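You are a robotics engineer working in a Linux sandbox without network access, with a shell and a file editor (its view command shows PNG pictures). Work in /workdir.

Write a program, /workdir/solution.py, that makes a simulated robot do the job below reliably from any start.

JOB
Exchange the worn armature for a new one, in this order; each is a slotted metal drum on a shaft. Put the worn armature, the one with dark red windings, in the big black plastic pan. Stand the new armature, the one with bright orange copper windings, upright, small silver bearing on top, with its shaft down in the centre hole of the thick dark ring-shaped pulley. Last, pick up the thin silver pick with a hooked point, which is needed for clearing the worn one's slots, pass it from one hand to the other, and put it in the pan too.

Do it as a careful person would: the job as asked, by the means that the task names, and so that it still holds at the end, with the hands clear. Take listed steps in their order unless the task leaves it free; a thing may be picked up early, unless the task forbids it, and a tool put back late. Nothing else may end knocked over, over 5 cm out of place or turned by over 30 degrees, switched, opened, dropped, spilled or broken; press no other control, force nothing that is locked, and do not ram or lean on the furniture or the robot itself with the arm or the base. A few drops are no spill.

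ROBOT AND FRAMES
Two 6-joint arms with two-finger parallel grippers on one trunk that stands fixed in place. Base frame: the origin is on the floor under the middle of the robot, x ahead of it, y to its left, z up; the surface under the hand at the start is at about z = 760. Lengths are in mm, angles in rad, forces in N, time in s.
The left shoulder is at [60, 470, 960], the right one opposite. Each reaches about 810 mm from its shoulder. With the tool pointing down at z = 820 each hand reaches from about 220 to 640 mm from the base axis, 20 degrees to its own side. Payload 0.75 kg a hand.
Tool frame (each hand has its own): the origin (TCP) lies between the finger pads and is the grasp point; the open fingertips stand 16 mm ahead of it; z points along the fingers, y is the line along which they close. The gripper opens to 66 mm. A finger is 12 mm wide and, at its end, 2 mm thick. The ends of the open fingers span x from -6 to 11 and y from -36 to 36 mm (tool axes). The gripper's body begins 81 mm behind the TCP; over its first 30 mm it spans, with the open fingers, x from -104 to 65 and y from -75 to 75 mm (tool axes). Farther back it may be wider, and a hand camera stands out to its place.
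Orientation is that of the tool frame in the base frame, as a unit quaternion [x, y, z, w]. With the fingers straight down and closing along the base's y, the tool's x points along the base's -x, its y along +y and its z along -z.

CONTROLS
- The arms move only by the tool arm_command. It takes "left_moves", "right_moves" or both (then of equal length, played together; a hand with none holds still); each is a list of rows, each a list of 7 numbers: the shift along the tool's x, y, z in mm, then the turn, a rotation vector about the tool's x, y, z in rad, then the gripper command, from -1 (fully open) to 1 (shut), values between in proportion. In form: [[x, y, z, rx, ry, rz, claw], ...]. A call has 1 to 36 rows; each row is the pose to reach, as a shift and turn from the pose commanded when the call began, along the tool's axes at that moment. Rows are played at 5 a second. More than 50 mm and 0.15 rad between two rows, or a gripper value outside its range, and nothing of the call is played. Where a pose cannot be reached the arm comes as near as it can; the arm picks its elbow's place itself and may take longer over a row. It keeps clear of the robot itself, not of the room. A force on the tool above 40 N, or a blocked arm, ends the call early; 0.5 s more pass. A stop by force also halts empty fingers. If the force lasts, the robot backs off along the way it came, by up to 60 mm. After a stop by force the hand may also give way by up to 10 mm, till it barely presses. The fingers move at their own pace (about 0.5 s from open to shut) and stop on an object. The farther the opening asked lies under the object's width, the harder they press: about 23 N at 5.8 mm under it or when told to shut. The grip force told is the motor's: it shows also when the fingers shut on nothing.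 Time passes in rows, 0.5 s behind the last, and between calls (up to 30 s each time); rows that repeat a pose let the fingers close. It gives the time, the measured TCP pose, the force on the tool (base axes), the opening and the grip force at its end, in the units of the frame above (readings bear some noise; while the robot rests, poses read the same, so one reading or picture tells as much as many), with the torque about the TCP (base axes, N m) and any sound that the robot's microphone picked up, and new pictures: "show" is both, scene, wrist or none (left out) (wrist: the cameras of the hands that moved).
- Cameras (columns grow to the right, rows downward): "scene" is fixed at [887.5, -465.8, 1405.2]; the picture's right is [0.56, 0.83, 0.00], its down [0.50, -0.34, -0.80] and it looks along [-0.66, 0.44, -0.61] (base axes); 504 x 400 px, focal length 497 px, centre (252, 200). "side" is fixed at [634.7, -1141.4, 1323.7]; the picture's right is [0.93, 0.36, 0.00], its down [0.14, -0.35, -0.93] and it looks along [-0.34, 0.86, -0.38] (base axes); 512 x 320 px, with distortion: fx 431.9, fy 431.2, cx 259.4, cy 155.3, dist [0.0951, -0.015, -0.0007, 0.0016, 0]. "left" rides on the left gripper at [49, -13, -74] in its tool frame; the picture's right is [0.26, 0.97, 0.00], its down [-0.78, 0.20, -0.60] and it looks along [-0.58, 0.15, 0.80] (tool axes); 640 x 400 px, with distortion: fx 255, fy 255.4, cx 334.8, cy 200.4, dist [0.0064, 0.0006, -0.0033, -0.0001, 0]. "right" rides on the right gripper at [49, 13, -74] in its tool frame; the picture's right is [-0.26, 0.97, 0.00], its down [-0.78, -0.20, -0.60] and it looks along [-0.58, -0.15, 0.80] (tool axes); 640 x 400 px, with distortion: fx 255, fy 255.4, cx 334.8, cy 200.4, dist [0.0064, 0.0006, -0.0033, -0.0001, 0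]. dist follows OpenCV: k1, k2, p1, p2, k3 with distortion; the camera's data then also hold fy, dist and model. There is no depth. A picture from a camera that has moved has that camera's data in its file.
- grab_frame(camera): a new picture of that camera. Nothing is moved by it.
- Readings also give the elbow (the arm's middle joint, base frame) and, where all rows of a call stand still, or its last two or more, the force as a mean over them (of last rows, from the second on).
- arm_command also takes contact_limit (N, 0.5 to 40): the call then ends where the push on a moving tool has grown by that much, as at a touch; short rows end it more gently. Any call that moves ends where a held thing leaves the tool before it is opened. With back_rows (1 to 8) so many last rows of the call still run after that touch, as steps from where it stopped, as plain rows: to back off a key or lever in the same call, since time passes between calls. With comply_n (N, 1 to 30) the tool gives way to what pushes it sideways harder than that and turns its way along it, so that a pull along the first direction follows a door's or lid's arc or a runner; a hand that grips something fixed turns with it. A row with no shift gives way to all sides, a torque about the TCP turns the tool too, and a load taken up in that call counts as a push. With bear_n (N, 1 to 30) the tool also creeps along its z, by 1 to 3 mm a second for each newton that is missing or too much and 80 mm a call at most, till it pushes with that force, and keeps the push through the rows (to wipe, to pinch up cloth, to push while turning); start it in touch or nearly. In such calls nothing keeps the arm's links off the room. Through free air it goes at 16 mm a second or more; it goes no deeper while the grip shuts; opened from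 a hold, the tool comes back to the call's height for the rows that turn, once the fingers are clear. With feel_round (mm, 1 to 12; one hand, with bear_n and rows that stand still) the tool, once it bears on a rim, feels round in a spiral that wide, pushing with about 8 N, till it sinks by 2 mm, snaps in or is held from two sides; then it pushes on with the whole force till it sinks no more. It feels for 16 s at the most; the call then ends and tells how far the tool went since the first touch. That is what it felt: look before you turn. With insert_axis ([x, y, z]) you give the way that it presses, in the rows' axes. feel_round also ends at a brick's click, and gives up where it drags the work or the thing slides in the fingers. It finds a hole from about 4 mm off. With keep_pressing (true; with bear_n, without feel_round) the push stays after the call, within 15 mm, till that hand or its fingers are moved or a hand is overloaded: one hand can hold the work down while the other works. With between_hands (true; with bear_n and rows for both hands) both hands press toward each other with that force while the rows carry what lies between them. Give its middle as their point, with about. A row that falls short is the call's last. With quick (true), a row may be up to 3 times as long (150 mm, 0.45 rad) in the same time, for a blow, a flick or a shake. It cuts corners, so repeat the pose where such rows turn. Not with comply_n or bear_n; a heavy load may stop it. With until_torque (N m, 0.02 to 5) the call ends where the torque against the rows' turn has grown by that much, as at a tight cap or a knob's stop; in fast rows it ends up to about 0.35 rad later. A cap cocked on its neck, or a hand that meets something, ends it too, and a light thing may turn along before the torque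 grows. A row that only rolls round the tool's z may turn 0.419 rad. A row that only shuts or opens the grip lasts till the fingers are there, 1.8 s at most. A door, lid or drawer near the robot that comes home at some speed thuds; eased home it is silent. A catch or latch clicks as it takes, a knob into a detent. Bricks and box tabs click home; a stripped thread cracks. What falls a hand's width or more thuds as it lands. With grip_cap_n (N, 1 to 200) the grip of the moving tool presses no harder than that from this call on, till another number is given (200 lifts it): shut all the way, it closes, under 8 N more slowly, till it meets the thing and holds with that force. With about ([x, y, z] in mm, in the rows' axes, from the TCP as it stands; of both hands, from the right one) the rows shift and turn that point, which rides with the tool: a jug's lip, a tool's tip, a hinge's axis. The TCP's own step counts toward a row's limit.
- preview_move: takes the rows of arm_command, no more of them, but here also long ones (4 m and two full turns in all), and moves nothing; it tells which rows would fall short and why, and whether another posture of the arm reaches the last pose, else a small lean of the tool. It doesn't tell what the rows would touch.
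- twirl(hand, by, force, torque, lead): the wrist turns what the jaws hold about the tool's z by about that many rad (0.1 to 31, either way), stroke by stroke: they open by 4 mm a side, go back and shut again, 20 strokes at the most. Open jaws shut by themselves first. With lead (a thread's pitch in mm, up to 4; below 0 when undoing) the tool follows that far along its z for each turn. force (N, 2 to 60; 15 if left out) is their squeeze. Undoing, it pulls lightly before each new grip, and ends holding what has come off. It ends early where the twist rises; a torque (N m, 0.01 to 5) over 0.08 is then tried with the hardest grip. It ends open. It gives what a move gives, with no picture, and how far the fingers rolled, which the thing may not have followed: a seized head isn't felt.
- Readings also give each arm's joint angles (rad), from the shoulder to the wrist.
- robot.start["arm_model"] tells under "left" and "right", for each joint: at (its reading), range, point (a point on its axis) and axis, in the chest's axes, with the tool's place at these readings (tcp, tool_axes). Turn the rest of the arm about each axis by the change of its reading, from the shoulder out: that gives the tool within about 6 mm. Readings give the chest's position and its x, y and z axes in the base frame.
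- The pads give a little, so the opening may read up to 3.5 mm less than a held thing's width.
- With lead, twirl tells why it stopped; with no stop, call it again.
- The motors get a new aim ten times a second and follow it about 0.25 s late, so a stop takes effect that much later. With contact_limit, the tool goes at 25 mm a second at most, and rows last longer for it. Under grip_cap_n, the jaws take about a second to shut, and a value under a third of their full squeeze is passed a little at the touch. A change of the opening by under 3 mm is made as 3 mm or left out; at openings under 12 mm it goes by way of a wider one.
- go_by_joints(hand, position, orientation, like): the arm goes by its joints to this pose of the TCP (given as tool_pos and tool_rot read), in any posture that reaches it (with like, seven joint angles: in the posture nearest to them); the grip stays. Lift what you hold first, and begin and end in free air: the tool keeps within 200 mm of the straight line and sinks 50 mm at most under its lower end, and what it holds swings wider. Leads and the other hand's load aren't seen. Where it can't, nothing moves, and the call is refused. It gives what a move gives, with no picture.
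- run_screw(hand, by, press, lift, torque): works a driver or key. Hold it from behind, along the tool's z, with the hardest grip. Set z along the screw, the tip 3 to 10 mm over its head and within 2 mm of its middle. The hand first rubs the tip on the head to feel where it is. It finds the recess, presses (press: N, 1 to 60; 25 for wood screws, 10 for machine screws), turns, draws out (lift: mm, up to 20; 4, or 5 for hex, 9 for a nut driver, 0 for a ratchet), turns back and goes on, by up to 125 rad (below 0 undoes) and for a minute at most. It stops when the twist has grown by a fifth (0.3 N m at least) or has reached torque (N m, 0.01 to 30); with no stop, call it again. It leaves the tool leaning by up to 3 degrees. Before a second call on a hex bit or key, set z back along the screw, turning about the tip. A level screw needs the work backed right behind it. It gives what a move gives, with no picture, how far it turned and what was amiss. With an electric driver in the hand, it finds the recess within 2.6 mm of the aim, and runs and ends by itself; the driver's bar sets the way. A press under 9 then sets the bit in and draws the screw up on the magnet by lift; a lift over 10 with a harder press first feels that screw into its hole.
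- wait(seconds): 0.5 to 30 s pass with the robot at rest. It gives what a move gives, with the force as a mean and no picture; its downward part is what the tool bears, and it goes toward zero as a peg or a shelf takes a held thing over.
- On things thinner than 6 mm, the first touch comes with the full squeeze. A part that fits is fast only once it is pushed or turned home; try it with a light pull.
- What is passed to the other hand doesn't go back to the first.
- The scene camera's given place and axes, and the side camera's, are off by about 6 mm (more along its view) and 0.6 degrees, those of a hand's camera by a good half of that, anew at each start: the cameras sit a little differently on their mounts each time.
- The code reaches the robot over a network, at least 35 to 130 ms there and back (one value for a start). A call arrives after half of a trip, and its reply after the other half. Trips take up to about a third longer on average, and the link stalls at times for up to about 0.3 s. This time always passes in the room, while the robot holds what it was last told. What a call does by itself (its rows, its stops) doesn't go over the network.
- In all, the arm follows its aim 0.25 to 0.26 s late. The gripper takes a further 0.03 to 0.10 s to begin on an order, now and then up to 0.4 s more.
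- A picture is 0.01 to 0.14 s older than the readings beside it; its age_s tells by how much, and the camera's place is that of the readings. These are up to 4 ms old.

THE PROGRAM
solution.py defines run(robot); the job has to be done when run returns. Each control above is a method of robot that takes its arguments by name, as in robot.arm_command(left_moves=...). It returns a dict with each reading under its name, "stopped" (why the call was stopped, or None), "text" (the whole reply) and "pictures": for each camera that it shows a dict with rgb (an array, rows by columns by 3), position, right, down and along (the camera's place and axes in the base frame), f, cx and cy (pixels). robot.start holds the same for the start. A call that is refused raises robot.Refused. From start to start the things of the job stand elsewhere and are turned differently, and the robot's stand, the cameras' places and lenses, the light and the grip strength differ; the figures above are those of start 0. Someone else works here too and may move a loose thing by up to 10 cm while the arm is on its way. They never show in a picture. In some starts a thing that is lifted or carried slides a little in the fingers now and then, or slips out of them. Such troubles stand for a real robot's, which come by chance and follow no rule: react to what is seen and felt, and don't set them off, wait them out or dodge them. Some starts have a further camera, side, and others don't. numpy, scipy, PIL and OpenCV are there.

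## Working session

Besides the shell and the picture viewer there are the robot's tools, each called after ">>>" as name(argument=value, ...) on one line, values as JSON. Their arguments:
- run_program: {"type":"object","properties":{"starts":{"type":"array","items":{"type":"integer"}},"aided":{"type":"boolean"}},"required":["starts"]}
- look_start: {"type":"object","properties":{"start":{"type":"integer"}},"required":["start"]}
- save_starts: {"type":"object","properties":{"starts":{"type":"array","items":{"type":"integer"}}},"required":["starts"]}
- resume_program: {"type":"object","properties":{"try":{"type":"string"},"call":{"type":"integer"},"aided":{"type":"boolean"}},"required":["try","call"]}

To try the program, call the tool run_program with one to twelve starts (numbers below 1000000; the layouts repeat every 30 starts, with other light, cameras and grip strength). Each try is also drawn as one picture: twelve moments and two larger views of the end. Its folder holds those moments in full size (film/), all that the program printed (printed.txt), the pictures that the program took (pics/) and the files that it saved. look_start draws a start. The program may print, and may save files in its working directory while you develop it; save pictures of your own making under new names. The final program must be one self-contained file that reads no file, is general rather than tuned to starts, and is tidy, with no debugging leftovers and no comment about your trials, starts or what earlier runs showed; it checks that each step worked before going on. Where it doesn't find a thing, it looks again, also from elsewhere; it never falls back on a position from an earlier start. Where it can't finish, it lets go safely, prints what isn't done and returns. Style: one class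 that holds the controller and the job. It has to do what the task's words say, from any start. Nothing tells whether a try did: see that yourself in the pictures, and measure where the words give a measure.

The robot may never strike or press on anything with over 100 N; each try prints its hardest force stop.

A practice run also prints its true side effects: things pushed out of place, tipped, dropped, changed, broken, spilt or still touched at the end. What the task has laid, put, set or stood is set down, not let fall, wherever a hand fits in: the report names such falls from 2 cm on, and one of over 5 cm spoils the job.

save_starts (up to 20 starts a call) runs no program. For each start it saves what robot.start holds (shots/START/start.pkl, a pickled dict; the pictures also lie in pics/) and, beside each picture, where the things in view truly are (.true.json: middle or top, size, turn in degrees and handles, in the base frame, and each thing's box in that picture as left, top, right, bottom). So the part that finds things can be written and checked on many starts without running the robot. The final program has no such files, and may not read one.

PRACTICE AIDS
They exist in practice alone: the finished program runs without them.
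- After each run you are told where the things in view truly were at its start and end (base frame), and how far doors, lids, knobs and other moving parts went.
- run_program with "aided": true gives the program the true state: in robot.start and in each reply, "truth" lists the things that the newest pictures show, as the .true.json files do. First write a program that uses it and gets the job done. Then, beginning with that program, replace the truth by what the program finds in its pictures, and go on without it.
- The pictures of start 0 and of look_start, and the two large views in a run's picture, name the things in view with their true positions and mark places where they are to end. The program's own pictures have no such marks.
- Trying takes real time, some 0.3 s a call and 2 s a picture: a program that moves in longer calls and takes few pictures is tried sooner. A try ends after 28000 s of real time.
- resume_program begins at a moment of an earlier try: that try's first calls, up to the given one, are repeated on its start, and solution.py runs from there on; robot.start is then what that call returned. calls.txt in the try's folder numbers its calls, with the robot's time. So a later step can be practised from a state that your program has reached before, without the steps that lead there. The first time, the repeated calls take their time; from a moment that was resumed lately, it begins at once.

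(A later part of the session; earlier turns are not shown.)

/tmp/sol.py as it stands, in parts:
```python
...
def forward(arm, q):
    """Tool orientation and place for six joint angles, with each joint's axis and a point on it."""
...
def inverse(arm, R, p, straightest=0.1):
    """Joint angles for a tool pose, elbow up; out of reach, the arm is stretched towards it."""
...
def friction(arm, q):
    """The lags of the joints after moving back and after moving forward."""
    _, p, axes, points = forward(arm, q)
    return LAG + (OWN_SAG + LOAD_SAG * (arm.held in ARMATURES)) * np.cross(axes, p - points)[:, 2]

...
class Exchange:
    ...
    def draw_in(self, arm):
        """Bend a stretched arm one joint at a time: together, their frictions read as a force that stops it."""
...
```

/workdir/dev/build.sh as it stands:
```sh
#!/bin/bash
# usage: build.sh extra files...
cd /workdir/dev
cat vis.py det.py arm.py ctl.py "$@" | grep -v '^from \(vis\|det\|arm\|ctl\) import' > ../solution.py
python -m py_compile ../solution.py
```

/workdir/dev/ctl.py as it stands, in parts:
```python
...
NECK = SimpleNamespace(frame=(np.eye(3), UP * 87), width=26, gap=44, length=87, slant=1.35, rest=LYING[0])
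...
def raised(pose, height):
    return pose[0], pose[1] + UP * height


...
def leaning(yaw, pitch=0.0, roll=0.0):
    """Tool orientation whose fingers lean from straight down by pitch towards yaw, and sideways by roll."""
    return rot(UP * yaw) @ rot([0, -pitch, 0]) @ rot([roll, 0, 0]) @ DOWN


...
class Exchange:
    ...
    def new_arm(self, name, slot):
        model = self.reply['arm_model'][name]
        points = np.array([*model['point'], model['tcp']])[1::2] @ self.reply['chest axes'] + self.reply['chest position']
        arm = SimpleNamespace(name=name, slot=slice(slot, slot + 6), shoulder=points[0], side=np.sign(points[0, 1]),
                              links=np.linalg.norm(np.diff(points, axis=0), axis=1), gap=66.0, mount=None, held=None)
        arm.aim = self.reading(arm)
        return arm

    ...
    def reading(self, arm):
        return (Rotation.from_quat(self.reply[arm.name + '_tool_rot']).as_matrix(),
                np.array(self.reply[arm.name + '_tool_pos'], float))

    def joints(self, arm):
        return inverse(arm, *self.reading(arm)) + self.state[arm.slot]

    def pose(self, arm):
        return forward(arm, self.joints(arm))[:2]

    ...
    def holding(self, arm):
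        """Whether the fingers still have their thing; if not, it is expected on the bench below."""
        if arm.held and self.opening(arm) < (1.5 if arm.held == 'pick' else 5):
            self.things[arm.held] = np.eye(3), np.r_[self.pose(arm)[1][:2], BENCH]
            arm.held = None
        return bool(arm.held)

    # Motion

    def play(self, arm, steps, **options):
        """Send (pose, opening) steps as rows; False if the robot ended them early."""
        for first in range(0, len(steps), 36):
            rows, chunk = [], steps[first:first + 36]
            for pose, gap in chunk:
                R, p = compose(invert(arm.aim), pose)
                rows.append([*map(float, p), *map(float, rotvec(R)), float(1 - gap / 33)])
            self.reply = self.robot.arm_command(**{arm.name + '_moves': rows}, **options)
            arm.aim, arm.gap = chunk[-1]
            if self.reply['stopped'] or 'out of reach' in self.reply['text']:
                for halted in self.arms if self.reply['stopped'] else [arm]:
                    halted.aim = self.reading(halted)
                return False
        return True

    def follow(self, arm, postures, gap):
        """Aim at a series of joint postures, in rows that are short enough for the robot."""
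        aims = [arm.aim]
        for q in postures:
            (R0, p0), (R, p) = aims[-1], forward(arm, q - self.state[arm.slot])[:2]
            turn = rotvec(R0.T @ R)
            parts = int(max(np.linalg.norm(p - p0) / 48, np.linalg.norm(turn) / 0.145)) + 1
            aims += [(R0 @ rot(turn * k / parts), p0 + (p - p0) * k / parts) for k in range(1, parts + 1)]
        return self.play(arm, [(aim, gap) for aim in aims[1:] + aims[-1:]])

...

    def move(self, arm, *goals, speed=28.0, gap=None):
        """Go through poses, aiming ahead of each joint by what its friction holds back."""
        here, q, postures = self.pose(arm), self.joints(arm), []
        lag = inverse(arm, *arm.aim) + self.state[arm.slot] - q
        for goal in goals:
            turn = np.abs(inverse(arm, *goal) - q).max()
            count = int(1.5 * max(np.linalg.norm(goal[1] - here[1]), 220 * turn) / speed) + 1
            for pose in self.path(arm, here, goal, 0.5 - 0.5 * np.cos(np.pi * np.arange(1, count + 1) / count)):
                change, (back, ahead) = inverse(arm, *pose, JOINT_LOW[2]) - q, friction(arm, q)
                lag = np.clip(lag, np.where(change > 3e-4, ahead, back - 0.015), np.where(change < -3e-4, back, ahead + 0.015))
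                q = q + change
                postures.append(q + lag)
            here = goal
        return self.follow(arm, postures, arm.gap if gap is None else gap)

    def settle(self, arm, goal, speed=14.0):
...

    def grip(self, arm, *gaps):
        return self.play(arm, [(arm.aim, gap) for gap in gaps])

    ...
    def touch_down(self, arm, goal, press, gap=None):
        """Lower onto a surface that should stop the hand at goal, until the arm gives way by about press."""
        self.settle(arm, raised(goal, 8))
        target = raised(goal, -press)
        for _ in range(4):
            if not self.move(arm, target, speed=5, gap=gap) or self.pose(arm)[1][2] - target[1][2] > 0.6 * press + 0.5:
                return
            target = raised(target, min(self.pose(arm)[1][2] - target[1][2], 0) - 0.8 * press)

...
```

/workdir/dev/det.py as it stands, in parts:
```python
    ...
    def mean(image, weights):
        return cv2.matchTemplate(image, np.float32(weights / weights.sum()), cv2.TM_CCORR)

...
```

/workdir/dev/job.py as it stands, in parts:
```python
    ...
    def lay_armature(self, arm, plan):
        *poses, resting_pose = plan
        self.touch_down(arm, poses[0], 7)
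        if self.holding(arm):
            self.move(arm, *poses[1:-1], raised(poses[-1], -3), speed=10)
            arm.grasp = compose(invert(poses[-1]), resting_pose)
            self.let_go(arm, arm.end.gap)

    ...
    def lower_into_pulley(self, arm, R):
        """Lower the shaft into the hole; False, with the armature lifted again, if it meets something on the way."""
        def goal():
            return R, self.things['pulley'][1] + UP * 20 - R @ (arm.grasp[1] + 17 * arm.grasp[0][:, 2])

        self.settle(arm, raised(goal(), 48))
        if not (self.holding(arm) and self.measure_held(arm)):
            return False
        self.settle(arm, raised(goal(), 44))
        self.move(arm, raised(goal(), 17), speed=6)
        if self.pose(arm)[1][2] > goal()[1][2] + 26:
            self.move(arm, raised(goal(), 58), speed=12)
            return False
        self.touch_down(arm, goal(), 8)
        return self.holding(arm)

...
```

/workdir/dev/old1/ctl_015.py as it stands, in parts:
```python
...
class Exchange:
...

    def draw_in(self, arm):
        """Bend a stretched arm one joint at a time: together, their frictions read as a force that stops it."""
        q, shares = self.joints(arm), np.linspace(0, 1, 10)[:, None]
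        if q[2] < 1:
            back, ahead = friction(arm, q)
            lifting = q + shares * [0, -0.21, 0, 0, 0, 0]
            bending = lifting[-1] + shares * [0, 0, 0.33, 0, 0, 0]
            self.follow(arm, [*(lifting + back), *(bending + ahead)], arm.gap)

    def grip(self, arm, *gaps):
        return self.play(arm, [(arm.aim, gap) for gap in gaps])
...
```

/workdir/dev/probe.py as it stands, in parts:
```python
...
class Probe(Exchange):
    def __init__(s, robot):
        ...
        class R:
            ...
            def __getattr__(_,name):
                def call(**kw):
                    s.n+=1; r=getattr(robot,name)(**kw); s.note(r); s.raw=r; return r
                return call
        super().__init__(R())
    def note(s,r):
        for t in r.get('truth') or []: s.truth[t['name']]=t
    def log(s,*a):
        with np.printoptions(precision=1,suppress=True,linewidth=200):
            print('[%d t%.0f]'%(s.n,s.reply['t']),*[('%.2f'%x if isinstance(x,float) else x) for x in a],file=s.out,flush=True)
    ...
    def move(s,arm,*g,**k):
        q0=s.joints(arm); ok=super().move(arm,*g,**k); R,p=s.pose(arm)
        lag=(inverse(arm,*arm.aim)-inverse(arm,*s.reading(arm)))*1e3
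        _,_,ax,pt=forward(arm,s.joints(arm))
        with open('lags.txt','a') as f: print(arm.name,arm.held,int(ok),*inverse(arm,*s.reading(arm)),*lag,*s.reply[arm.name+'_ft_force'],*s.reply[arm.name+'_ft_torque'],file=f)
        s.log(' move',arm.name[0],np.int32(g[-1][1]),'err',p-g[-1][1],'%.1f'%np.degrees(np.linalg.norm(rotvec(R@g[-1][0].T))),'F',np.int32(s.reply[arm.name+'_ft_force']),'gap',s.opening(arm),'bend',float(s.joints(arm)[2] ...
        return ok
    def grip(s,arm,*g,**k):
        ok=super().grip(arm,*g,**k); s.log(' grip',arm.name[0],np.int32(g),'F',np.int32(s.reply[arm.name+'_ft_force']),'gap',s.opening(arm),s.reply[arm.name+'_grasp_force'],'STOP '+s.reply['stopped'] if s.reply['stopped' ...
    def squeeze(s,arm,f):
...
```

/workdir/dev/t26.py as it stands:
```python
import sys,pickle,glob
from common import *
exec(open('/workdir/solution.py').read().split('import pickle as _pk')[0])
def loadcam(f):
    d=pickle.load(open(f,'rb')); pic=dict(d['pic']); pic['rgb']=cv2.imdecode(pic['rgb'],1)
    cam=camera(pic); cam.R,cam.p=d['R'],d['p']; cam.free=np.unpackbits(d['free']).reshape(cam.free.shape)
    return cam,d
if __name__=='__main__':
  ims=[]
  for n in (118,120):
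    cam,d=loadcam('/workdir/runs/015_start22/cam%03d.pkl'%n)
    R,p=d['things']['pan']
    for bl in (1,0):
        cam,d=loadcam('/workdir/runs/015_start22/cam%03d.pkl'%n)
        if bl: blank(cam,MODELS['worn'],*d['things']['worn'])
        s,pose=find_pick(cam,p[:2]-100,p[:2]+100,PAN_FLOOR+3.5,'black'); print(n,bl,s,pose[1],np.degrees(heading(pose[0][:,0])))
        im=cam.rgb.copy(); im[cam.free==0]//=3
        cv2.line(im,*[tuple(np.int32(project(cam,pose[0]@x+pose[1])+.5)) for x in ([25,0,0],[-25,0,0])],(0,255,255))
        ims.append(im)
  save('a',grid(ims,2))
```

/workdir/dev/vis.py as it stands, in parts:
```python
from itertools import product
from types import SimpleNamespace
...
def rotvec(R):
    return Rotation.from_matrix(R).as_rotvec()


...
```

View /workdir/view/a.png

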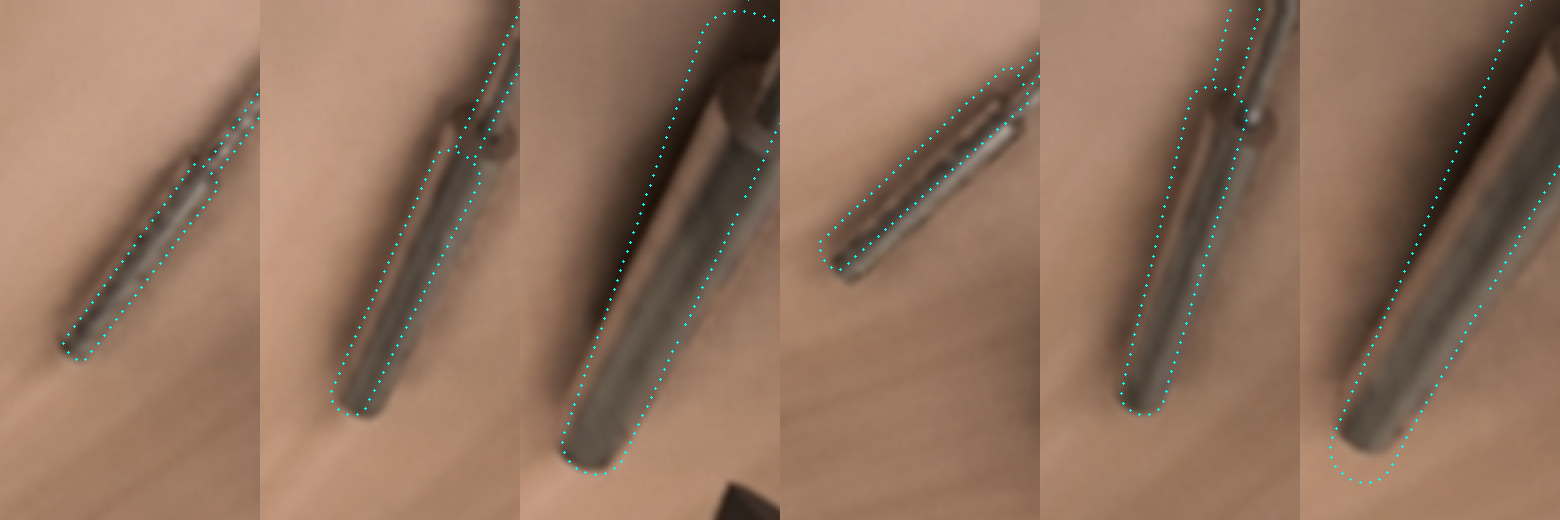

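```bash
cd /workdir/runs; grep -h STOP 016_start2[03]/trace.txt 014*/trace.txt| sed 's/.*STOP//' | sort | uniq -c | cut -c1-420; cd ../dev; cat > t31.py <<'E'
import re,sys,glob,numpy as np
np.set_printoptions(precision=1,suppress=True)
for run in sys.argv[1:]:
  for f in sorted(glob.glob('/workdir/runs/'+run+'*/trace.txt')):
    segs={'l':[[]],'r':[[]]}; tags=['start']
    for l in open(f):
        m=re.search(r'move (\w) \[(.*?)\] err \[(.*?)\] (\S+) F',l)
        if 'STOP' in l:
            for s in segs.values(): s.append([])
            tags.append(l.split()[0]+(m[1] if m else '')+('F' if 'force' in l else 'S'))
        elif m and float(m[2].split()[2])>915: segs[m[1]][-1].append([*map(float,m[3].split()),float(m[4])])
    if len(tags)>1:
        print(f.split('/')[-2])
        for i,t in enumerate(tags):
            row=['%s n%d %s'%(a,len(segs[a][i]),np.median(segs[a][i],axis=0)) for a in 'lr' if len(segs[a][i])>1]
            if row: print('   after',t,*row)
E
python t31.py 016 014 010 009; cat x_prev.py | head -20
```

```text
      1  stopped in row 13 (right hand): the force on the tool passed its limit at 41 N (the readings are from after the stop); the commanded pose is now the measured one
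      1  stopped in row 2 (left hand): the force on the tool passed its limit at 40 N (the readings are from after the stop); the commanded pose is now the measured one
      1  stopped in row 26 (left hand): the force on the tool passed its limit at 40 N (the readings are from after the stop); the commanded pose is now the measured one
      1  stopped in row 4 (left hand): the force on the tool passed its limit at 40 N (the readings are from after the stop); the commanded pose is now the measured one
      1  stopped in row 5 (right hand): the held thing left the tool; the commanded pose is now the measured one
016_start20
   after start l n12 [-0.8 -0.3  1.   0.6] r n11 [ 0.6  0.2 -0.6  0.6]
   after [84lF l n7 [-1.5 -0.9  4.3  1.3] r n27 [ 0.6 -0.2 -2.3  0.5]
016_start21
   after start l n9 [-0.6  0.   2.7  0.7] r n19 [ 0.3  0.3 -0.7  0.5]
   after [106lF l n16 [ 2.7 -1.7  8.8  1.2] r n21 [ 0.9  0.  -1.9  0.5]
016_start23
   after start r n7 [-0.1  0.5  0.2  0.7]
   after [29rS l n17 [ 0.8  1.5 -8.5  1.2] r n14 [ 0.2 -0.7  1.   0.8]
   after [253lF l n2 [-0.6 -0.4  4.   1.3]
016_start26
   after start l n8 [-0.5 -0.9 -0.3  0.7] r n12 [0.2 0.7 0.2 0.5]
   after [68lF l n18 [-0.3 -0.8  6.2  1.2] r n7 [ 0.2 -0.3 -1.8  0.5]
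014_start20
   after start l n10 [-0.8 -0.3  0.3  0.3] r n12 [ 0.5  0.1 -0.2  0.5]
   after [117lF l n2 [-0.3  0.4  3.2  1.4]
014_start26
   after start r n8 [ 0.2  0.3 -0.2  0.6]
   after [44rF l n15 [ 0.2  1.  -3.5  0.7] r n7 [-0.3 -1.   0.6  0.6]
010_start12
   after start l n9 [-0.2 -0.4  2.2  0.5] r n12 [ 0.4  0.8 -1.6  0.5]
   after [80lF l n9 [-2.  -1.2  3.8  0.6]
010_start13
   after start l n6 [-0.3 -0.5  0.2  0.5] r n12 [0.4 0.1 0.3 0.8]
   after [64lS l n11 [0.3 0.  1.2 0.4] r n10 [ 0.2 -0.3 -2.3  0.6]
010_start9
   after start l n7 [ 0.  -0.2 -0.5  0.7] r n12 [ 0.7  0.2 -0.6  0.5]
   after [75lF l n8 [-1.4 -0.2  2.5  0.9] r n9 [ 0.1 -0.6 -3.3  0.6]
009_start2
   after start l n9 [0.3 0.1 0.6 0.4] r n11 [ 0.5  0.6 -0.3  0.5]
   after [87lF l n2 [-0.5  1.2 -0.8  1. ] r n6 [-0.2  0.1 -2.6  2.3]
009_start8
   after start r n7 [ 1.4  1.3 -1.   0.6]
   after [32rS l n10 [ 0.6 -0.3  1.8  0.6] r n11 [-0.1 -0.9  1.5  0.9]
def run(robot):
    r=robot.start; print([k for k in r if 'left' not in k and 'right' not in k])
    def rd(r,a='right'): return Rotation.from_quat(r[a+'_tool_rot']).as_matrix(), np.array(r[a+'_tool_pos'],float)
    arm=SimpleNamespace(shoulder=np.array([60,-470,960.]),links=np.array([306,300,200.]),held='worn')
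    R,p=rd(r); print(np.round(inverse(arm,R,p),2), r['right_joint angles'], r['right_ft_force'])
    goal=(R,p+[-60,-80,40])
    try:
        r=robot.go_by_joints(hand='right',position=list(goal[1]),orientation=list(Rotation.from_matrix(R).as_quat()))
        print('GBJ',r['stopped'],rd(r)[1]-goal[1],r['right_finger_gap'],r['t'],r['text'][-300:])
    except robot.Refused as e: print('refused',e)
    here=rd(r,'left'); first=True
    for name,Q,gap in (('closing x',leaning(-np.pi/2),44),('closing x',leaning(-np.pi/2),22),('closing y',leaning(0),44),('closing y flipped',leaning(np.pi*.8),44),('lean-y',leaning(-np.pi/2,0.8),44)):
        for x in (190,205,220,235,250):
            rows=[]
            for z in (950,*range(860,775,-5)):
                A,b=compose(invert(here),(Q,np.array([x,150.,z]))); rows.append([*b,*rotvec(A),1-gap/33])
            o=robot.preview_move(left_moves=[[float(v) for v in w] for w in rows])
            print(name,gap,x,o['text'][:700 if first else 130].replace('\n',' | '), list(o) if first else ''); first=False
```

```bash
cd /workdir/dev; cat > x_sync.py <<'E'
def experiment(s):
    np.set_printoptions(precision=1,suppress=True)
    def home(a): return leaning(0),np.array([380,a.side*250,950.])
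    def probe(tag):
        out=[]
        for a in s.arms:
            h=home(a); far=(leaning(0.2,0.2),h[1]+[-50,a.side*40,60])
            for g in (far,h): s.follow(a,[inverse(a,*g)]*2,66)
            R,p=s.reading(a); ref.setdefault(a.name,(R,p)); out+=[p-ref[a.name][1],1e3*rotvec(R@ref[a.name][0].T)]
        print(tag,*out)
    def sync(a):
        t=s.reply['t']; p0=s.reading(a)[1]
        s.reply=s.robot.go_by_joints(hand=a.name,position=[*map(float,a.aim[1])],orientation=[*map(float,Rotation.from_matrix(a.aim[0]).as_quat())],like=s.reply[a.name+'_joint angles'])
        print(' sync',a.name,s.reply['stopped'],'dt %.1f'%(s.reply['t']-t),'moved',s.reading(a)[1]-p0,s.reply['text'].split('\n')[-1][-120:])
    ref={}
    probe('ref'); probe('again')
    for dz in (80,-80):
        s.follow(s.right,[inverse(s.right,*raised(home(s.right),dz/2))]*2,66)
        old=s.right.aim; a=s.left; h=a.aim; r0=s.reading(s.right)[1]
        ok=s.play(a,[((h[0],h[1]+np.array([0.5,0,1])*dz*k/4),66) for k in range(1,5)],contact_limit=0.5)
        print('stop',s.reply['stopped'],'right aim-read',old[1]-r0,'right moved',s.reading(s.right)[1]-r0)
        probe('after stop')
        for a in s.arms: sync(a)
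        probe('after sync')
E
./build.sh job.py probe.py x_sync.py
```

```text
(no output)
```

>>> run_program(starts=[21], aided=true)

```text
start 21: the program ran to its end; ended at 42 s after 32 calls; force stops 0; side effects: none; picture: runs/017_start21/film.png
truly, at the start (base frame, mm): armature middle [481.0, -170.0, 815.0], turned -82.0 degrees; drain pan middle [380.0, -351.0, 789.0], turned -16.0 degrees; new armature middle [373.0, 116.0, 815.0], turned 61.0 degrees; pulley bore top [470.0, -50.0, 763.0], turned -90.0 degrees; hook pick middle [315.0, -105.0, 764.0], turned -77.0 degrees; new armature bearing middle [373.0, 116.0, 859.0], turned to -0.0 degrees (shut 0.0, open 360.0); pulley middle [470.0, -50.0, 778.0], turned -90.0 degrees; pulley bearing middle [470.0, -50.0, 781.0], turned to -0.0 degrees (shut 0.0, open 360.0); scorched slot wedge middle [457.0, -145.0, 829.0], turned -82.0 degrees; armature bearing middle [481.0, -170.0, 859.0], turned to -0.0 degrees (shut 0.0, open 360.0); slot wedge middle [451.0, -154.0, 814.0], turned -82.0 degrees; compressor shaft middle [626.0, 104.0, 878.0], turned to -0.0 degrees (shut 0.0, open 360.0); slot wedge middle [475.0, -204.0, 814.0], turned -82.0 degrees; slot wedge middle [465.0, -200.0, 814.0], turned -82.0 degrees; slot wedge middle [456.0, -194.0, 814.0], turned -82.0 degrees; slot wedge middle [450.0, -185.0, 814.0], turned -82.0 degrees
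truly, at the end (base frame, mm): armature middle [481.0, -170.0, 815.0], turned -82.0 degrees; drain pan middle [380.0, -351.0, 789.0], turned -16.0 degrees; new armature middle [373.0, 116.0, 815.0], turned 61.0 degrees; pulley bore top [470.0, -50.0, 763.0], turned -90.0 degrees; hook pick middle [315.0, -105.0, 764.0], turned -77.0 degrees; armature bearing middle [481.0, -170.0, 859.0], turned to -0.0 degrees (shut 0.0, open 360.0); slot wedge middle [456.0, -194.0, 814.0], turned -82.0 degrees; new armature bearing middle [373.0, 116.0, 859.0], turned to -0.0 degrees (shut 0.0, open 360.0); slot wedge middle [451.0, -154.0, 814.0], turned -82.0 degrees; pulley middle [470.0, -50.0, 778.0], turned -90.0 degrees; pulley bearing middle [470.0, -50.0, 781.0], turned to -0.0 degrees (shut 0.0, open 360.0); compressor shaft middle [626.0, 104.0, 878.0], turned to -0.0 degrees (shut 0.0, open 360.0); compressor middle [630.0, 111.0, 820.0], turned -90.0 degrees; extension bar middle [664.0, -156.0, 770.0], turned -164.0 degrees; screwdriver middle [720.0, -301.0, 778.0], turned 17.0 degrees; deep socket middle [692.0, -195.0, 773.0], turned -129.0 degrees
truly, parts that move: new armature bearing turns from 0 (shut) to 360 (open) degrees: -0 at the start, -0 to -0 on the way, -0 at the end; pulley bearing turns from 0 (shut) to 360 (open) degrees: -0 at the start, -0 to -0 on the way, -0 at the end; armature bearing turns from 0 (shut) to 360 (open) degrees: -0 at the start, -0 to -0 on the way, -0 at the end; compressor shaft turns from 0 (shut) to 360 (open) degrees: -0 at the start, -0 to -0 on the way, -0 at the end
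ref [0. 0. 0.] [0. 0. 0.] [0. 0. 0.] [0. 0. 0.]
again [-0.2 -0.3  1.2] [ 4. -6. -2.] [1.1 0.2 0.1] [-2. -0. -0.]
stop stopped in row 1 (left hand): the force on the tool changed by as much as was asked; the commanded pose now lies on the row's line, as far along as the tool got right aim-read [-0.1  0.  12.1] right moved [0.  0.3 0.3]
after stop [-0.3  0.3 -4.7] [16.  2. -6.] [-0.3 -0.1  0.6] [2. 2. 2.]
 sync left None dt 0.8 moved [-0.8  0.3 -2.2] chest axes: [[1.0, 0.0, 0.0], [0.0, 1.0, 0.0], [0.0, 0.0, 1.0]]
 sync right None dt 0.8 moved [ 0.6  0.  -5.2] chest axes: [[1.0, 0.0, 0.0], [0.0, 1.0, 0.0], [0.0, 0.0, 1.0]]
after sync [-1.5  0.3 -7.2] [24. 10. -2.] [-1.1 -2.7 -6.8] [-6.1 18.  -2.1]
stop stopped in row 1 (left hand): the force on the tool changed by as much as was asked; the commanded pose now lies on the row's line, as far along as the tool got right aim-read [-0.1  1.1  0.5] right moved [-0.2  0.  -0.2]
after stop [ 2.3  0.8 -1.1] [16.  6. -8.] [-0.3  0.7  0.4] [ 4.  0. -2.]
 sync left None dt 0.8 moved [-0.6 -0.7 -1.5] chest axes: [[1.0, 0.0, 0.0], [0.0, 1.0, 0.0], [0.0, 0.0, 1.0]]
 sync right None dt 0.8 moved [ 0.  -0.2 -5.1] chest axes: [[1.0, 0.0, 0.0], [0.0, 1.0, 0.0], [0.0, 0.0, 1.0]]
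after sync [-1.6  0.4 -6.6] [22.  8. -2.] [-1.5 -0.7 -7.2] [-4.1 16.  -2. ]
```

```bash
cd /workdir/dev; cat x_draw.py; grep -n "^ *9[4-7] \|^9[4-7]" ../runs/016_start21/calls.txt | cut -c1-200; head -3 ../runs/016_start21/calls.txt | cut -c1-200; sed -n 140,151p ../runs/016_start21/trace.txt | sed 's/ off .*//' | cut -c1-170
```

```text
def experiment(s):
    a=s.right; a.held='worn'; a.gap=0; a.end=STUB
    a.grasp=compose((leaning(0)@DOWN@rot(SIDEWAYS*np.pi),PINCH),invert(STUB.frame))
    q=s.joints(a); a.aim=forward(a,q+friction(a,q)[0])[:2]
    print(q, s.reply['right_ft_force'])
    s.draw_in(a); print(s.joints(a), s.reply['stopped'], s.pose(a)[1], s.reply['right_ft_force'])
    print(s.move(a,(leaning(0.3),np.array([380,-280,965.])),speed=18), s.reply['stopped'])
94:94 201.3 s arm_command
95:95 201.4 s grab_frame
96:96 202.8 s arm_command
97:97 204.4 s arm_command
1 0.1 s grab_frame
2 7.5 s arm_command
3 7.6 s grab_frame
[89 t176]  move r [545 -34 796] err [ 1.1 -1.2 -5.3] 0.6 F [6 3 6] gap 0.00 bend 0.52 
[90 t180]  move r [466 -47 796] err [ 4.9 -4.7  2.1] 0.7 F [17 15 -4] gap 0.00 bend 1.08 
[91 t182]  move r [476 -45 916] err [-0.7 -0.2 -1. ] 0.3 F [-2 -1 -9] gap 0.00 bend 0.90 
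[92 t188]  move r [ 320 -450 1000] err [-0.5  0.2  2.8] 0.6 F [10  1  0] gap 0.00 bend 1.89 
[92 t188] >> bring_over left pulley
[92 t188] >> carry left
[94 t201]  move l [474 -40 919] err [-2.3  1.4 -6.9] 1.1 F [-10   9   0] gap 26.20 bend 0.96 
[94 t201] << carry True
[95 t201] NOTE shifted pulley s0.16 (s0.67 w0.84) (-) true [399 -62 778] tilt 0 yaw -92.0
[95 t201] >> locate left pulley
[95 t201] >> carry left
[96 t203]  move l [475  90 950] err [  -4.5 -119.6  -51.1] 1.2 F [-16  17  -5] gap 26.20 bend 1.00 STOP stopped in row 5 (left hand): the force on the tool passed its lim
```

```bash
cd /workdir/dev; python - <<'E'
c=open('ctl.py').read()
c=c.replace("""                for halted in self.arms if self.reply['stopped'] else [arm]:
                    halted.aim = self.reading(halted)
                return False
        return True
""","""                for halted in self.arms:
                    self.rebase(halted)
                return False
        return True

    def rebase(self, arm):
        \"\"\"A stop leaves the commanded pose uncertain; an absolute move to where the arm rests makes it the measured one.\"\"\"
        q = inverse(arm, *self.reading(arm))
        R, p = forward(arm, q + friction(arm, q).mean(axis=0))[:2]
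        with suppress(self.robot.Refused):
            self.reply = self.robot.go_by_joints(hand=arm.name, position=p.tolist(), like=self.reply[arm.name + '_joint angles'],
                                                 orientation=Rotation.from_matrix(R).as_quat().tolist())
        arm.aim = self.reading(arm)
""")
c=c.replace("""    def grip(self, arm, *gaps):""","""    def draw_in(self, arm):
        \"\"\"Bend a stretched arm one joint at a time: together, their frictions read as a force that stops it.\"\"\"
        q, shares = self.joints(arm), np.linspace(0, 1, 8)[:, None]
        if q[2] < 1.15:
            (back, ahead), bend = friction(arm, q), min(1.3 - q[2], 0.4)
            lifting = q + shares * [0, -0.6 * bend, 0, 0, 0.6 * bend, 0]
            bending = lifting[-1] + shares * [0, 0, bend, 0, -bend, 0]
            self.follow(arm, [*(lifting + back), *(bending + ahead)], arm.gap)

    def grip(self, arm, *gaps):""")
c=c.replace("""                return bool(arm.held)
        return False
""","""                return bool(arm.held)
            self.draw_in(arm)
            if not self.holding(arm):
                break
        return False
""")
open('ctl.py','w').write(c)
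v=open('vis.py').read()
v=v.replace("from itertools import product","from contextlib import suppress\nfrom itertools import product")
open('vis.py','w').write(v)
p=open('probe.py').read()
p=p.replace("s.note(r); s.raw=r; return r","s.note(r); s.raw=r\n                    if r.get('stopped') or 'out of reach' in r['text']: s.log('STOP',name,str(r.get('stopped') or r['text'].split('\\n')[-1])[:100])\n                    return r")
p=p.replace("'' if ok else 'STOP '+str(s.reply['stopped'] or s.reply['text'].split('\\n')[-1][:200]))","'' if ok else 'HALTED')")
p=p.replace("'STOP '+s.reply['stopped'] if s.reply['stopped'] else '')","'' if ok else 'HALTED')")
open('probe.py','w').write(p)
E
cat > x_draw.py <<'E'
def experiment(s):
    np.set_printoptions(precision=2,suppress=True)
    a=max(s.arms,key=lambda a:-s.joints(a)[2]); a.held='new'; a.gap=0; a.end=NECK
    for b in s.arms:
        p=s.reading(b)[1]; s.rebase(b); print('rebase moved',s.reading(b)[1]-p)
    R,p=s.pose(a); goal=R,p+[0,a.side*130,40]
    print(s.move(a,raised(s.pose(a),30),goal,speed=18),s.joints(a),s.pose(a)[1])
    s.draw_in(a); print(s.joints(a), s.pose(a)[1], s.reply[a.name+'_ft_force'])
    for g in (goal,raised(goal,40),(R,goal[1]+[-60,a.side*60,0]),goal):
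        print(s.move(a,g,speed=18),s.pose(a)[1]-g[1])
    b=s.left if a is s.right else s.right
    for d in (60,-60,-40):
        g=raised(s.pose(b),d); print(s.move(b,g),s.pose(b)[1]-g[1])
E
./build.sh job.py probe.py x_draw.py
```

```text
(no output)
```

>>> resume_program(try="016_start21", call=95, aided=true)

```text
start 21: the program ran to its end; ended at 225 s after 21 calls; force stops 5, the hardest at 40 N; side effects: pulley was pushed out of place; spare armature is still touched; picture: runs/018_start21/film.png
truly, at the start (base frame, mm): armature middle [481.0, -170.0, 815.0], turned -82.0 degrees; drain pan middle [380.0, -351.0, 789.0], turned -16.0 degrees; new armature middle [373.0, 116.0, 815.0], turned 61.0 degrees; pulley bore top [470.0, -50.0, 763.0], turned -90.0 degrees; hook pick middle [315.0, -105.0, 764.0], turned -77.0 degrees; new armature bearing middle [373.0, 116.0, 859.0], turned to -0.0 degrees (shut 0.0, open 360.0); pulley middle [470.0, -50.0, 778.0], turned -90.0 degrees; pulley bearing middle [470.0, -50.0, 781.0], turned to -0.0 degrees (shut 0.0, open 360.0); scorched slot wedge middle [457.0, -145.0, 829.0], turned -82.0 degrees; armature bearing middle [481.0, -170.0, 859.0], turned to -0.0 degrees (shut 0.0, open 360.0); slot wedge middle [451.0, -154.0, 814.0], turned -82.0 degrees; compressor shaft middle [626.0, 104.0, 878.0], turned to -0.0 degrees (shut 0.0, open 360.0); slot wedge middle [475.0, -204.0, 814.0], turned -82.0 degrees; slot wedge middle [465.0, -200.0, 814.0], turned -82.0 degrees; slot wedge middle [456.0, -194.0, 814.0], turned -82.0 degrees; slot wedge middle [450.0, -185.0, 814.0], turned -82.0 degrees
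truly, at the end (base frame, mm): armature middle [359.0, -353.0, 801.0], turned -85.0 degrees; drain pan middle [380.0, -351.0, 789.0], turned -16.0 degrees; new armature middle [468.0, 82.0, 921.0], turned 8.0 degrees; pulley bore top [399.0, -62.0, 763.0], turned -92.0 degrees; hook pick middle [315.0, -105.0, 764.0], turned -77.0 degrees; new armature bearing middle [467.0, 83.0, 966.0], turned to 0.3 degrees (shut 0.0, open 360.0); slot wedge middle [342.0, -366.0, 828.0], turned -85.0 degrees; slot wedge middle [338.0, -356.0, 828.0], turned -85.0 degrees; slot wedge middle [336.0, -345.0, 825.0], turned -85.0 degrees; armature bearing middle [392.0, -339.0, 827.0], turned to 5.4 degrees (shut 0.0, open 360.0); slot wedge middle [338.0, -328.0, 813.0], turned -85.0 degrees; compressor shaft middle [626.0, 104.0, 878.0], turned to -0.0 degrees (shut 0.0, open 360.0); scorched slot wedge middle [354.0, -318.0, 813.0], turned -85.0 degrees; compressor middle [630.0, 111.0, 820.0], turned -90.0 degrees; socket wrench middle [584.0, 0.0, 768.0], turned 4.0 degrees; pulley middle [399.0, -62.0, 778.0], turned -92.0 degrees
truly, parts that move: new armature bearing turns from 0 (shut) to 360 (open) degrees: -0 at the start, -0 to 0.3 on the way, 0.3 at the end; pulley bearing turns from 0 (shut) to 360 (open) degrees: -0 at the start, -0 to -0 on the way, -0 at the end; armature bearing turns from 0 (shut) to 360 (open) degrees: -0 at the start, -0 to 5.4 on the way, 5.4 at the end; compressor shaft turns from 0 (shut) to 360 (open) degrees: -0 at the start, -0 to -0 on the way, -0 at the end; long nose pliers handle turns from 0 (shut) to 32 (open) degrees: 0 at the start, 0 to 0 on the way, 0 at the end
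rebase moved [ 0.2  0.1 -0.3]
rebase moved [ 0.   0.  -0.3]
False [-0.84  0.91  0.94 -0.39  0.66  0.59] [461.4 -42.8 910.7]
[-0.84  0.91  0.94 -0.39  0.71  0.59] [454.5 -39.5 907.7] [6.3, -6.1, -1.7]
False [ -10.  -113.3  -53.5]
False [ -11.6 -106.9 -102.1]
False [  44.1 -157.8  -73.4]
True [-0.2 -0.  12.3]
True [ 1.2 -0.1 -5.8]
True [ 0.5  1.  -3.6]
True [-0.7  0.1 -4.4]
```

>>> resume_program(try="011_start17", call=37, aided=true)

```text
start 17: the program ran to its end; ended at 94 s after 23 calls; force stops 6, the hardest at 40 N; side effects: armature is still touched; picture: runs/019_start17/film.png
truly, at the start (base frame, mm): armature middle [423.0, -33.0, 815.0], turned -174.0 degrees; drain pan middle [360.0, -277.0, 789.0], turned 143.0 degrees; new armature middle [271.0, 190.0, 815.0], turned -12.0 degrees; pulley bore top [420.0, 100.0, 763.0], turned -90.0 degrees; hook pick middle [317.0, 5.0, 764.0], turned -62.0 degrees; new armature bearing middle [271.0, 190.0, 859.0], turned to -0.0 degrees (shut 0.0, open 360.0); armature bearing middle [423.0, -33.0, 859.0], turned to -0.0 degrees (shut 0.0, open 360.0); slot wedge middle [393.0, -16.0, 814.0], turned -174.0 degrees; pulley middle [420.0, 100.0, 778.0], turned -90.0 degrees; slot wedge middle [400.0, -8.0, 814.0], turned -174.0 degrees; pulley bearing middle [420.0, 100.0, 781.0], turned to -0.0 degrees (shut 0.0, open 360.0); compressor shaft middle [576.0, 254.0, 878.0], turned to -0.0 degrees (shut 0.0, open 360.0); socket wrench middle [534.0, 150.0, 768.0], turned 4.0 degrees; compressor middle [580.0, 261.0, 820.0], turned -90.0 degrees; cold chisel middle [629.0, 184.0, 770.0], turned 1.0 degrees; screwdriver middle [670.0, -151.0, 778.0], turned 17.0 degrees
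truly, at the end (base frame, mm): armature middle [472.0, -35.0, 815.0], turned 53.0 degrees; drain pan middle [360.0, -277.0, 789.0], turned 143.0 degrees; new armature middle [271.0, 190.0, 815.0], turned -12.0 degrees; pulley bore top [420.0, 100.0, 763.0], turned -90.0 degrees; hook pick middle [317.0, 5.0, 764.0], turned -62.0 degrees; slot wedge middle [462.0, -2.0, 814.0], turned 53.0 degrees; slot wedge middle [452.0, -7.0, 816.0], turned 53.0 degrees; slot wedge middle [492.0, -63.0, 816.0], turned 53.0 degrees; slot wedge middle [445.0, -14.0, 817.0], turned 53.0 degrees; slot wedge middle [482.0, -68.0, 818.0], turned 53.0 degrees; slot wedge middle [440.0, -24.0, 819.0], turned 53.0 degrees; slot wedge middle [472.0, -70.0, 819.0], turned 53.0 degrees; slot wedge middle [438.0, -34.0, 820.0], turned 53.0 degrees; slot wedge middle [451.0, -62.0, 821.0], turned 53.0 degrees; armature bearing middle [466.0, -40.0, 771.0], turned to -4.0 degrees (shut 0.0, open 360.0); wire scrap middle [545.0, 34.0, 766.0], turned -82.0 degrees
truly, parts that move: new armature bearing turns from 0 (shut) to 360 (open) degrees: -0 at the start, -0 to -0 on the way, -0 at the end; armature bearing turns from 0 (shut) to 360 (open) degrees: -0 at the start, -4 to -0 on the way, -4 at the end; pulley bearing turns from 0 (shut) to 360 (open) degrees: -0 at the start, -0 to -0 on the way, -0 at the end; compressor shaft turns from 0 (shut) to 360 (open) degrees: -0 at the start, -0 to -0 on the way, -0 at the end
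rebase moved [ 0.   0.  -0.1]
rebase moved [-0.8 -1.3 -0.6]
False [ 0.85  1.03  0.61 -0.12  1.11  0.19] [497.2  -3.4 913. ]
[ 0.85  1.03  0.6  -0.12  1.16  0.18] [492.7  -9.  912.3] [2.6, 2.1, -1.0]
False [ -7.4 115.8 -40.1]
False [ -8.3 111.2 -87.1]
False [ 49.2 166.1 -56.8]
False [-12.3 100.8 -63.3]
True [ 0.  -0.5 -6.7]
True [-0.4  0.1 -4.2]
True [-0.7 -0.  -5. ]
```

```bash
cd /workdir/dev; cat > t32.py <<'E'
from t26 import *
np.set_printoptions(precision=1,suppress=True,linewidth=180)
def rows(run):
    out=[]
    for l in open(run+'/lags.txt'):
        w=l.split()
        if len(w)<21: continue
        v=np.array(w[3:],float); arm=SimpleNamespace(shoulder=np.array([60,470 if w[0]=='left' else -470,960.]),links=np.array([306,300,200.]),held=w[1])
        q,lag,F,M=v[:6],v[6:12],v[12:15],v[15:18]
        _,p,ax,pt=forward(arm,q); tau=np.cross(ax,p-pt)@F/1000+ax@M
        out.append((w[0],w[1],int(w[2]),q,lag,tau))
    return out
if __name__=='__main__':
  allr=[]
  for run in sorted(glob.glob('/workdir/runs/015*')):
    for side in ('left','right'):
        r=[x for x in rows(run) if x[0]==side]; L=np.array([x[4] for x in r]); T=np.array([x[5] for x in r]); allr+=r
        c=[np.polyfit(T[:,j],L[:,j],1) for j in range(6)]
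        if run[-1] in '245': print(run[-7:],side[0],'mrad/Nm',np.array([x[0] for x in c]),'bias',np.array([x[1] for x in c]),'res',np.array([np.std(L[:,j]-np.polyval(c[j],T[:,j])) for j in range(6)]))
  L=np.array([x[4] for x in allr]); T=np.array([x[5] for x in allr]); Q=np.array([x[3] for x in allr]); ld=np.array([x[1] in('new','worn') for x in allr])
  for j in range(6):
    c=np.polyfit(T[:,j],L[:,j],1); e=L[:,j]-np.polyval(c,T[:,j]); print(j,np.round(c,2).tolist(),'lag sd %.1f res %.1f'%(L[:,j].std(),e.std()),'loaded mean %.1f'%e[ld].mean())
E
python t32.py
```

```text
start12 l mrad/Nm [-0.1 -3.9 -2.1  2.8  0.4 42.3] bias [-2.   2.2 -1.8  7.7 -3.2 -5.8] res [ 4.6 16.   6.2  7.8  7.5  8.5]
start12 r mrad/Nm [ 0.  -5.  -1.8 -3.8  0.1  5.2] bias [  0.  -10.4   0.2  -5.   -3.    3.4] res [ 2.8 14.2  5.4  9.5  5.9  7.1]
start14 l mrad/Nm [ 1.  -4.2 -1.8 -2.2 -0.5 -9. ] bias [-2.1 -1.8  1.2  2.6 -1.8 -3. ] res [ 3.6 12.4  4.2  6.1  6.3  5.6]
start14 r mrad/Nm [-0.5 -4.9 -1.8 -7.4 -1.  38.5] bias [ 0.1  0.6 -0.4 -2.3 -1.6  0.4] res [ 3.2 13.1  5.2  8.   6.2  5.8]
start15 l mrad/Nm [ 2.  -3.3 -1.5 -0.4 -0.6 15.8] bias [-2.3  0.2 -0.8  5.8 -2.7 -4.9] res [ 3.3 14.1  5.2  9.4  7.   8.1]
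start15 r mrad/Nm [ -1.   -5.2  -1.9 -12.6  -0.5  26.9] bias [ 0.6 -2.9 -0.2 -2.6  0.9  1.7] res [ 2.7 13.7  5.1  8.2  6.7  6.3]
start22 l mrad/Nm [ -0.9  -4.8  -1.6  -7.8  -0.1 -30.5] bias [-1.3 -4.2  0.8  5.1 -4.5 -3.2] res [ 3.6 14.7  4.6  8.3  6.7  8. ]
start22 r mrad/Nm [ -1.1  -4.4  -1.8 -16.7  -0.7  32.9] bias [ 1.3 -6.5  1.7 -2.  -2.9  1.2] res [ 2.5 14.8  5.   8.8  6.4  7.4]
start24 l mrad/Nm [ -1.6  -3.9  -1.3  -4.9  -0.  -27.1] bias [-2.1 -5.7  1.   6.  -2.5 -2.2] res [ 4.1 19.2  6.8  8.5  6.9  7.3]
start24 r mrad/Nm [-1.6 -4.2 -2.2 -8.   1.  41.5] bias [ 0.2 -2.6 -2.2  5.4 -0.6 -3.9] res [ 3.4 14.5  5.1  8.1  5.8  6.5]
start25 l mrad/Nm [ -0.1  -3.4  -2.   -0.5  -0.1 -19.2] bias [-1.5 -5.3  0.5  7.1 -5.7 -4.2] res [ 3.5 11.3  4.7  6.8  6.2  7.7]
start25 r mrad/Nm [ -0.5  -5.3  -1.6 -18.   -1.3  16. ] bias [ 1.7  0.2 -0.2 -6.4 -0.5  3. ] res [ 2.9 12.   6.   7.6  5.6  6.8]
0 [-0.57, -0.27] lag sd 3.8 res 3.8 loaded mean -0.0
1 [-4.51, -2.49] lag sd 19.8 res 15.4 loaded mean -3.6
2 [-1.77, 0.31] lag sd 9.0 res 5.8 loaded mean 0.8
3 [-6.57, 0.4] lag sd 9.3 res 9.2 loaded mean -0.8
4 [-0.23, -2.74] lag sd 6.9 res 6.9 loaded mean -2.9
5 [6.73, -0.28] lag sd 7.9 res 7.9 loaded mean 0.8
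```

```bash
cd /workdir/dev; python - <<'E'
c=open('ctl.py').read()
a=c.index("    def rebase(self, arm):"); b=c.index("    def follow(self, arm")
c=c[:a]+c[b:]
c=c.replace("                    self.rebase(halted)\n","                    halted.aim, halted.unsure = self.reading(halted), 1.0\n")
c=c.replace("gap=66.0, mount=None, held=None)","gap=66.0, mount=None, held=None, unsure=0.5)")
c=c.replace("def move(self, arm, *goals, speed=28.0, gap=None):","def move(self, arm, *goals, speed=28.0, gap=None, touching=False):")
c=c.replace("""        return self.follow(arm, postures, arm.gap if gap is None else gap)
""","""        if not self.follow(arm, postures, arm.gap if gap is None else gap):
            return False
        if not touching and len(postures) > 2:
            # The commanded pose is known only roughly, above all after a stop; a miss in free air shows its error.
            arm.aim = forward(arm, inverse(arm, *arm.aim) + arm.unsure * (self.joints(arm) - q))[:2]
            arm.unsure = max(0.7 * arm.unsure, 0.15)
        return True
""")
c=c.replace("self.move(arm, target, speed=5, gap=gap)","self.move(arm, target, speed=5, gap=gap, touching=True)")
a=c.index("    def draw_in(self, arm):"); b=c.index("    def grip(self, arm")
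c=c[:a]+'''    def draw_in(self, arm):
        """Bend a stretched arm by lifting first and folding then: at once, the joints' friction would stop it."""
        q, shares = self.joints(arm), np.linspace(0, 1, 15)[1:, None]
        lifting = q + shares * [0, -0.2, -0.04, 0, 0.2, 0]
        folding = lifting[-1] + shares * [0, 0.04, 0.32, 0, -0.2, 0]
        self.move(arm, *(forward(arm, posture)[:2] for posture in [*lifting, *folding]))

'''+c[b:]
open('ctl.py','w').write(c)
j=open('job.py').read()
j=j.replace("self.move(arm, *poses[1:-1], raised(poses[-1], -3), speed=10)","self.move(arm, *poses[1:-1], raised(poses[-1], -3), speed=10, touching=True)")
j=j.replace("self.move(arm, raised(goal(), 17), speed=6)","self.move(arm, raised(goal(), 17), speed=6, touching=True)")
open('job.py','w').write(j)
v=open('vis.py').read()
v=v.replace("from contextlib import suppress\n","")
open('vis.py','w').write(v)
E
cat > x_draw.py <<'E'
def experiment(s):
    np.set_printoptions(precision=2,suppress=True)
    a=max(s.arms,key=lambda a:-s.joints(a)[2]); a.held='new'; a.gap=0; a.end=NECK
    b=s.left if a is s.right else s.right
    def probe(tag):
        h=leaning(0),np.array([420,b.side*450,960.])
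        for g in (raised(h,-50),h): s.follow(b,[inverse(b,*g)]*2,66)
        print(tag,s.reading(b)[1]-h[1])
    probe('other ref')
    R,p=s.pose(a); goal=R,p+[0,a.side*130,40]
    print(s.move(a,raised(s.pose(a),30),goal,speed=18),s.joints(a),s.pose(a)[1])
    probe('other after stop')
    for k in range(2):
        if s.joints(a)[2]<1.05: s.draw_in(a); print('draw',s.reply['stopped'],s.joints(a), s.pose(a)[1], s.reply[a.name+'_ft_force'])
    for g in (goal,raised(goal,40),(R,goal[1]+[-60,a.side*60,0]),goal):
        print(s.move(a,g,speed=18),s.pose(a)[1]-g[1])
    for d in (60,-60,-40,50):
        g=raised(s.pose(b),d); print(s.move(b,g),s.pose(b)[1]-g[1])
E
./build.sh job.py probe.py x_draw.py
```

```text
(no output)
```

>>> resume_program(try="016_start21", call=95)

```text
start 21: the program ran to its end; ended at 225 s after 15 calls; force stops 6, the hardest at 40 N; side effects: pulley was pushed out of place; spare armature is still touched; picture: runs/020_start21/film.png
truly, at the start (base frame, mm): armature middle [481.0, -170.0, 815.0], turned -82.0 degrees; drain pan middle [380.0, -351.0, 789.0], turned -16.0 degrees; new armature middle [373.0, 116.0, 815.0], turned 61.0 degrees; pulley bore top [470.0, -50.0, 763.0], turned -90.0 degrees; hook pick middle [315.0, -105.0, 764.0], turned -77.0 degrees; new armature bearing middle [373.0, 116.0, 859.0], turned to -0.0 degrees (shut 0.0, open 360.0); pulley middle [470.0, -50.0, 778.0], turned -90.0 degrees; pulley bearing middle [470.0, -50.0, 781.0], turned to -0.0 degrees (shut 0.0, open 360.0); scorched slot wedge middle [457.0, -145.0, 829.0], turned -82.0 degrees; armature bearing middle [481.0, -170.0, 859.0], turned to -0.0 degrees (shut 0.0, open 360.0); slot wedge middle [451.0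, -154.0, 814.0], turned -82.0 degrees; compressor shaft middle [626.0, 104.0, 878.0], turned to -0.0 degrees (shut 0.0, open 360.0); slot wedge middle [475.0, -204.0, 814.0], turned -82.0 degrees; slot wedge middle [465.0, -200.0, 814.0], turned -82.0 degrees; slot wedge middle [456.0, -194.0, 814.0], turned -82.0 degrees; slot wedge middle [450.0, -185.0, 814.0], turned -82.0 degrees
truly, at the end (base frame, mm): armature middle [359.0, -353.0, 801.0], turned -85.0 degrees; drain pan middle [380.0, -351.0, 789.0], turned -16.0 degrees; new armature middle [469.0, 79.0, 922.0], turned 8.0 degrees; pulley bore top [399.0, -62.0, 763.0], turned -92.0 degrees; hook pick middle [315.0, -105.0, 764.0], turned -77.0 degrees; new armature bearing middle [468.0, 80.0, 967.0], turned to 0.3 degrees (shut 0.0, open 360.0); armature bearing middle [392.0, -339.0, 827.0], turned to 5.4 degrees (shut 0.0, open 360.0); compressor shaft middle [626.0, 104.0, 878.0], turned to -0.0 degrees (shut 0.0, open 360.0); slot wedge middle [338.0, -328.0, 813.0], turned -85.0 degrees; scorched slot wedge middle [354.0, -318.0, 813.0], turned -85.0 degrees; compressor middle [630.0, 111.0, 820.0], turned -90.0 degrees; socket wrench middle [584.0, 0.0, 768.0], turned 4.0 degrees; pulley middle [399.0, -62.0, 778.0], turned -92.0 degrees; pulley bearing middle [399.0, -62.0, 781.0], turned to -0.0 degrees (shut 0.0, open 360.0); cold chisel middle [679.0, 33.0, 770.0], turned 1.0 degrees; 8 mm spanner middle [711.0, -26.0, 767.0], turned 147.0 degrees
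truly, parts that move: new armature bearing turns from 0 (shut) to 360 (open) degrees: -0 at the start, -0 to 0.3 on the way, 0.3 at the end; pulley bearing turns from 0 (shut) to 360 (open) degrees: -0 at the start, -0 to -0 on the way, -0 at the end; armature bearing turns from 0 (shut) to 360 (open) degrees: -0 at the start, -0 to 5.4 on the way, 5.4 at the end; compressor shaft turns from 0 (shut) to 360 (open) degrees: -0 at the start, -0 to -0 on the way, -0 at the end
other ref [-2.4  0.1 -8.2]
False [-0.83  0.91  0.95 -0.4   0.66  0.61] [462.5 -42.4 910.9]
other after stop [-2.3 -0.2 -9.2]
draw stopped in row 7 (left hand): the force on the tool passed its limit at 40 N (the readings are from after the stop); the commanded pose is now the measured one [-0.83  0.91  0.92 -0.39  0.72  0.59] [457.4 -41.9 914.3] [5.5, -6.9, 0.8]
draw stopped in row 7 (left hand): the force on the tool passed its limit at 40 N (the readings are from after the stop); the commanded pose is now the measured one [-0.83  0.91  0.91 -0.39  0.77  0.6 ] [450.8 -38.9 913.6] [5.6, -5.0, 1.3]
False [ -14.8 -113.4  -51.6]
False [ -15.7 -106.9 -100.2]
False [  41.  -160.   -64.9]
True [ 0.4 -3.9 13.2]
True [ 0.1  0.  -3.5]
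True [1.3 0.  4.9]
True [ 0.6  0.4 -1. ]
True [-1.1 -0.2 -1.8]
```

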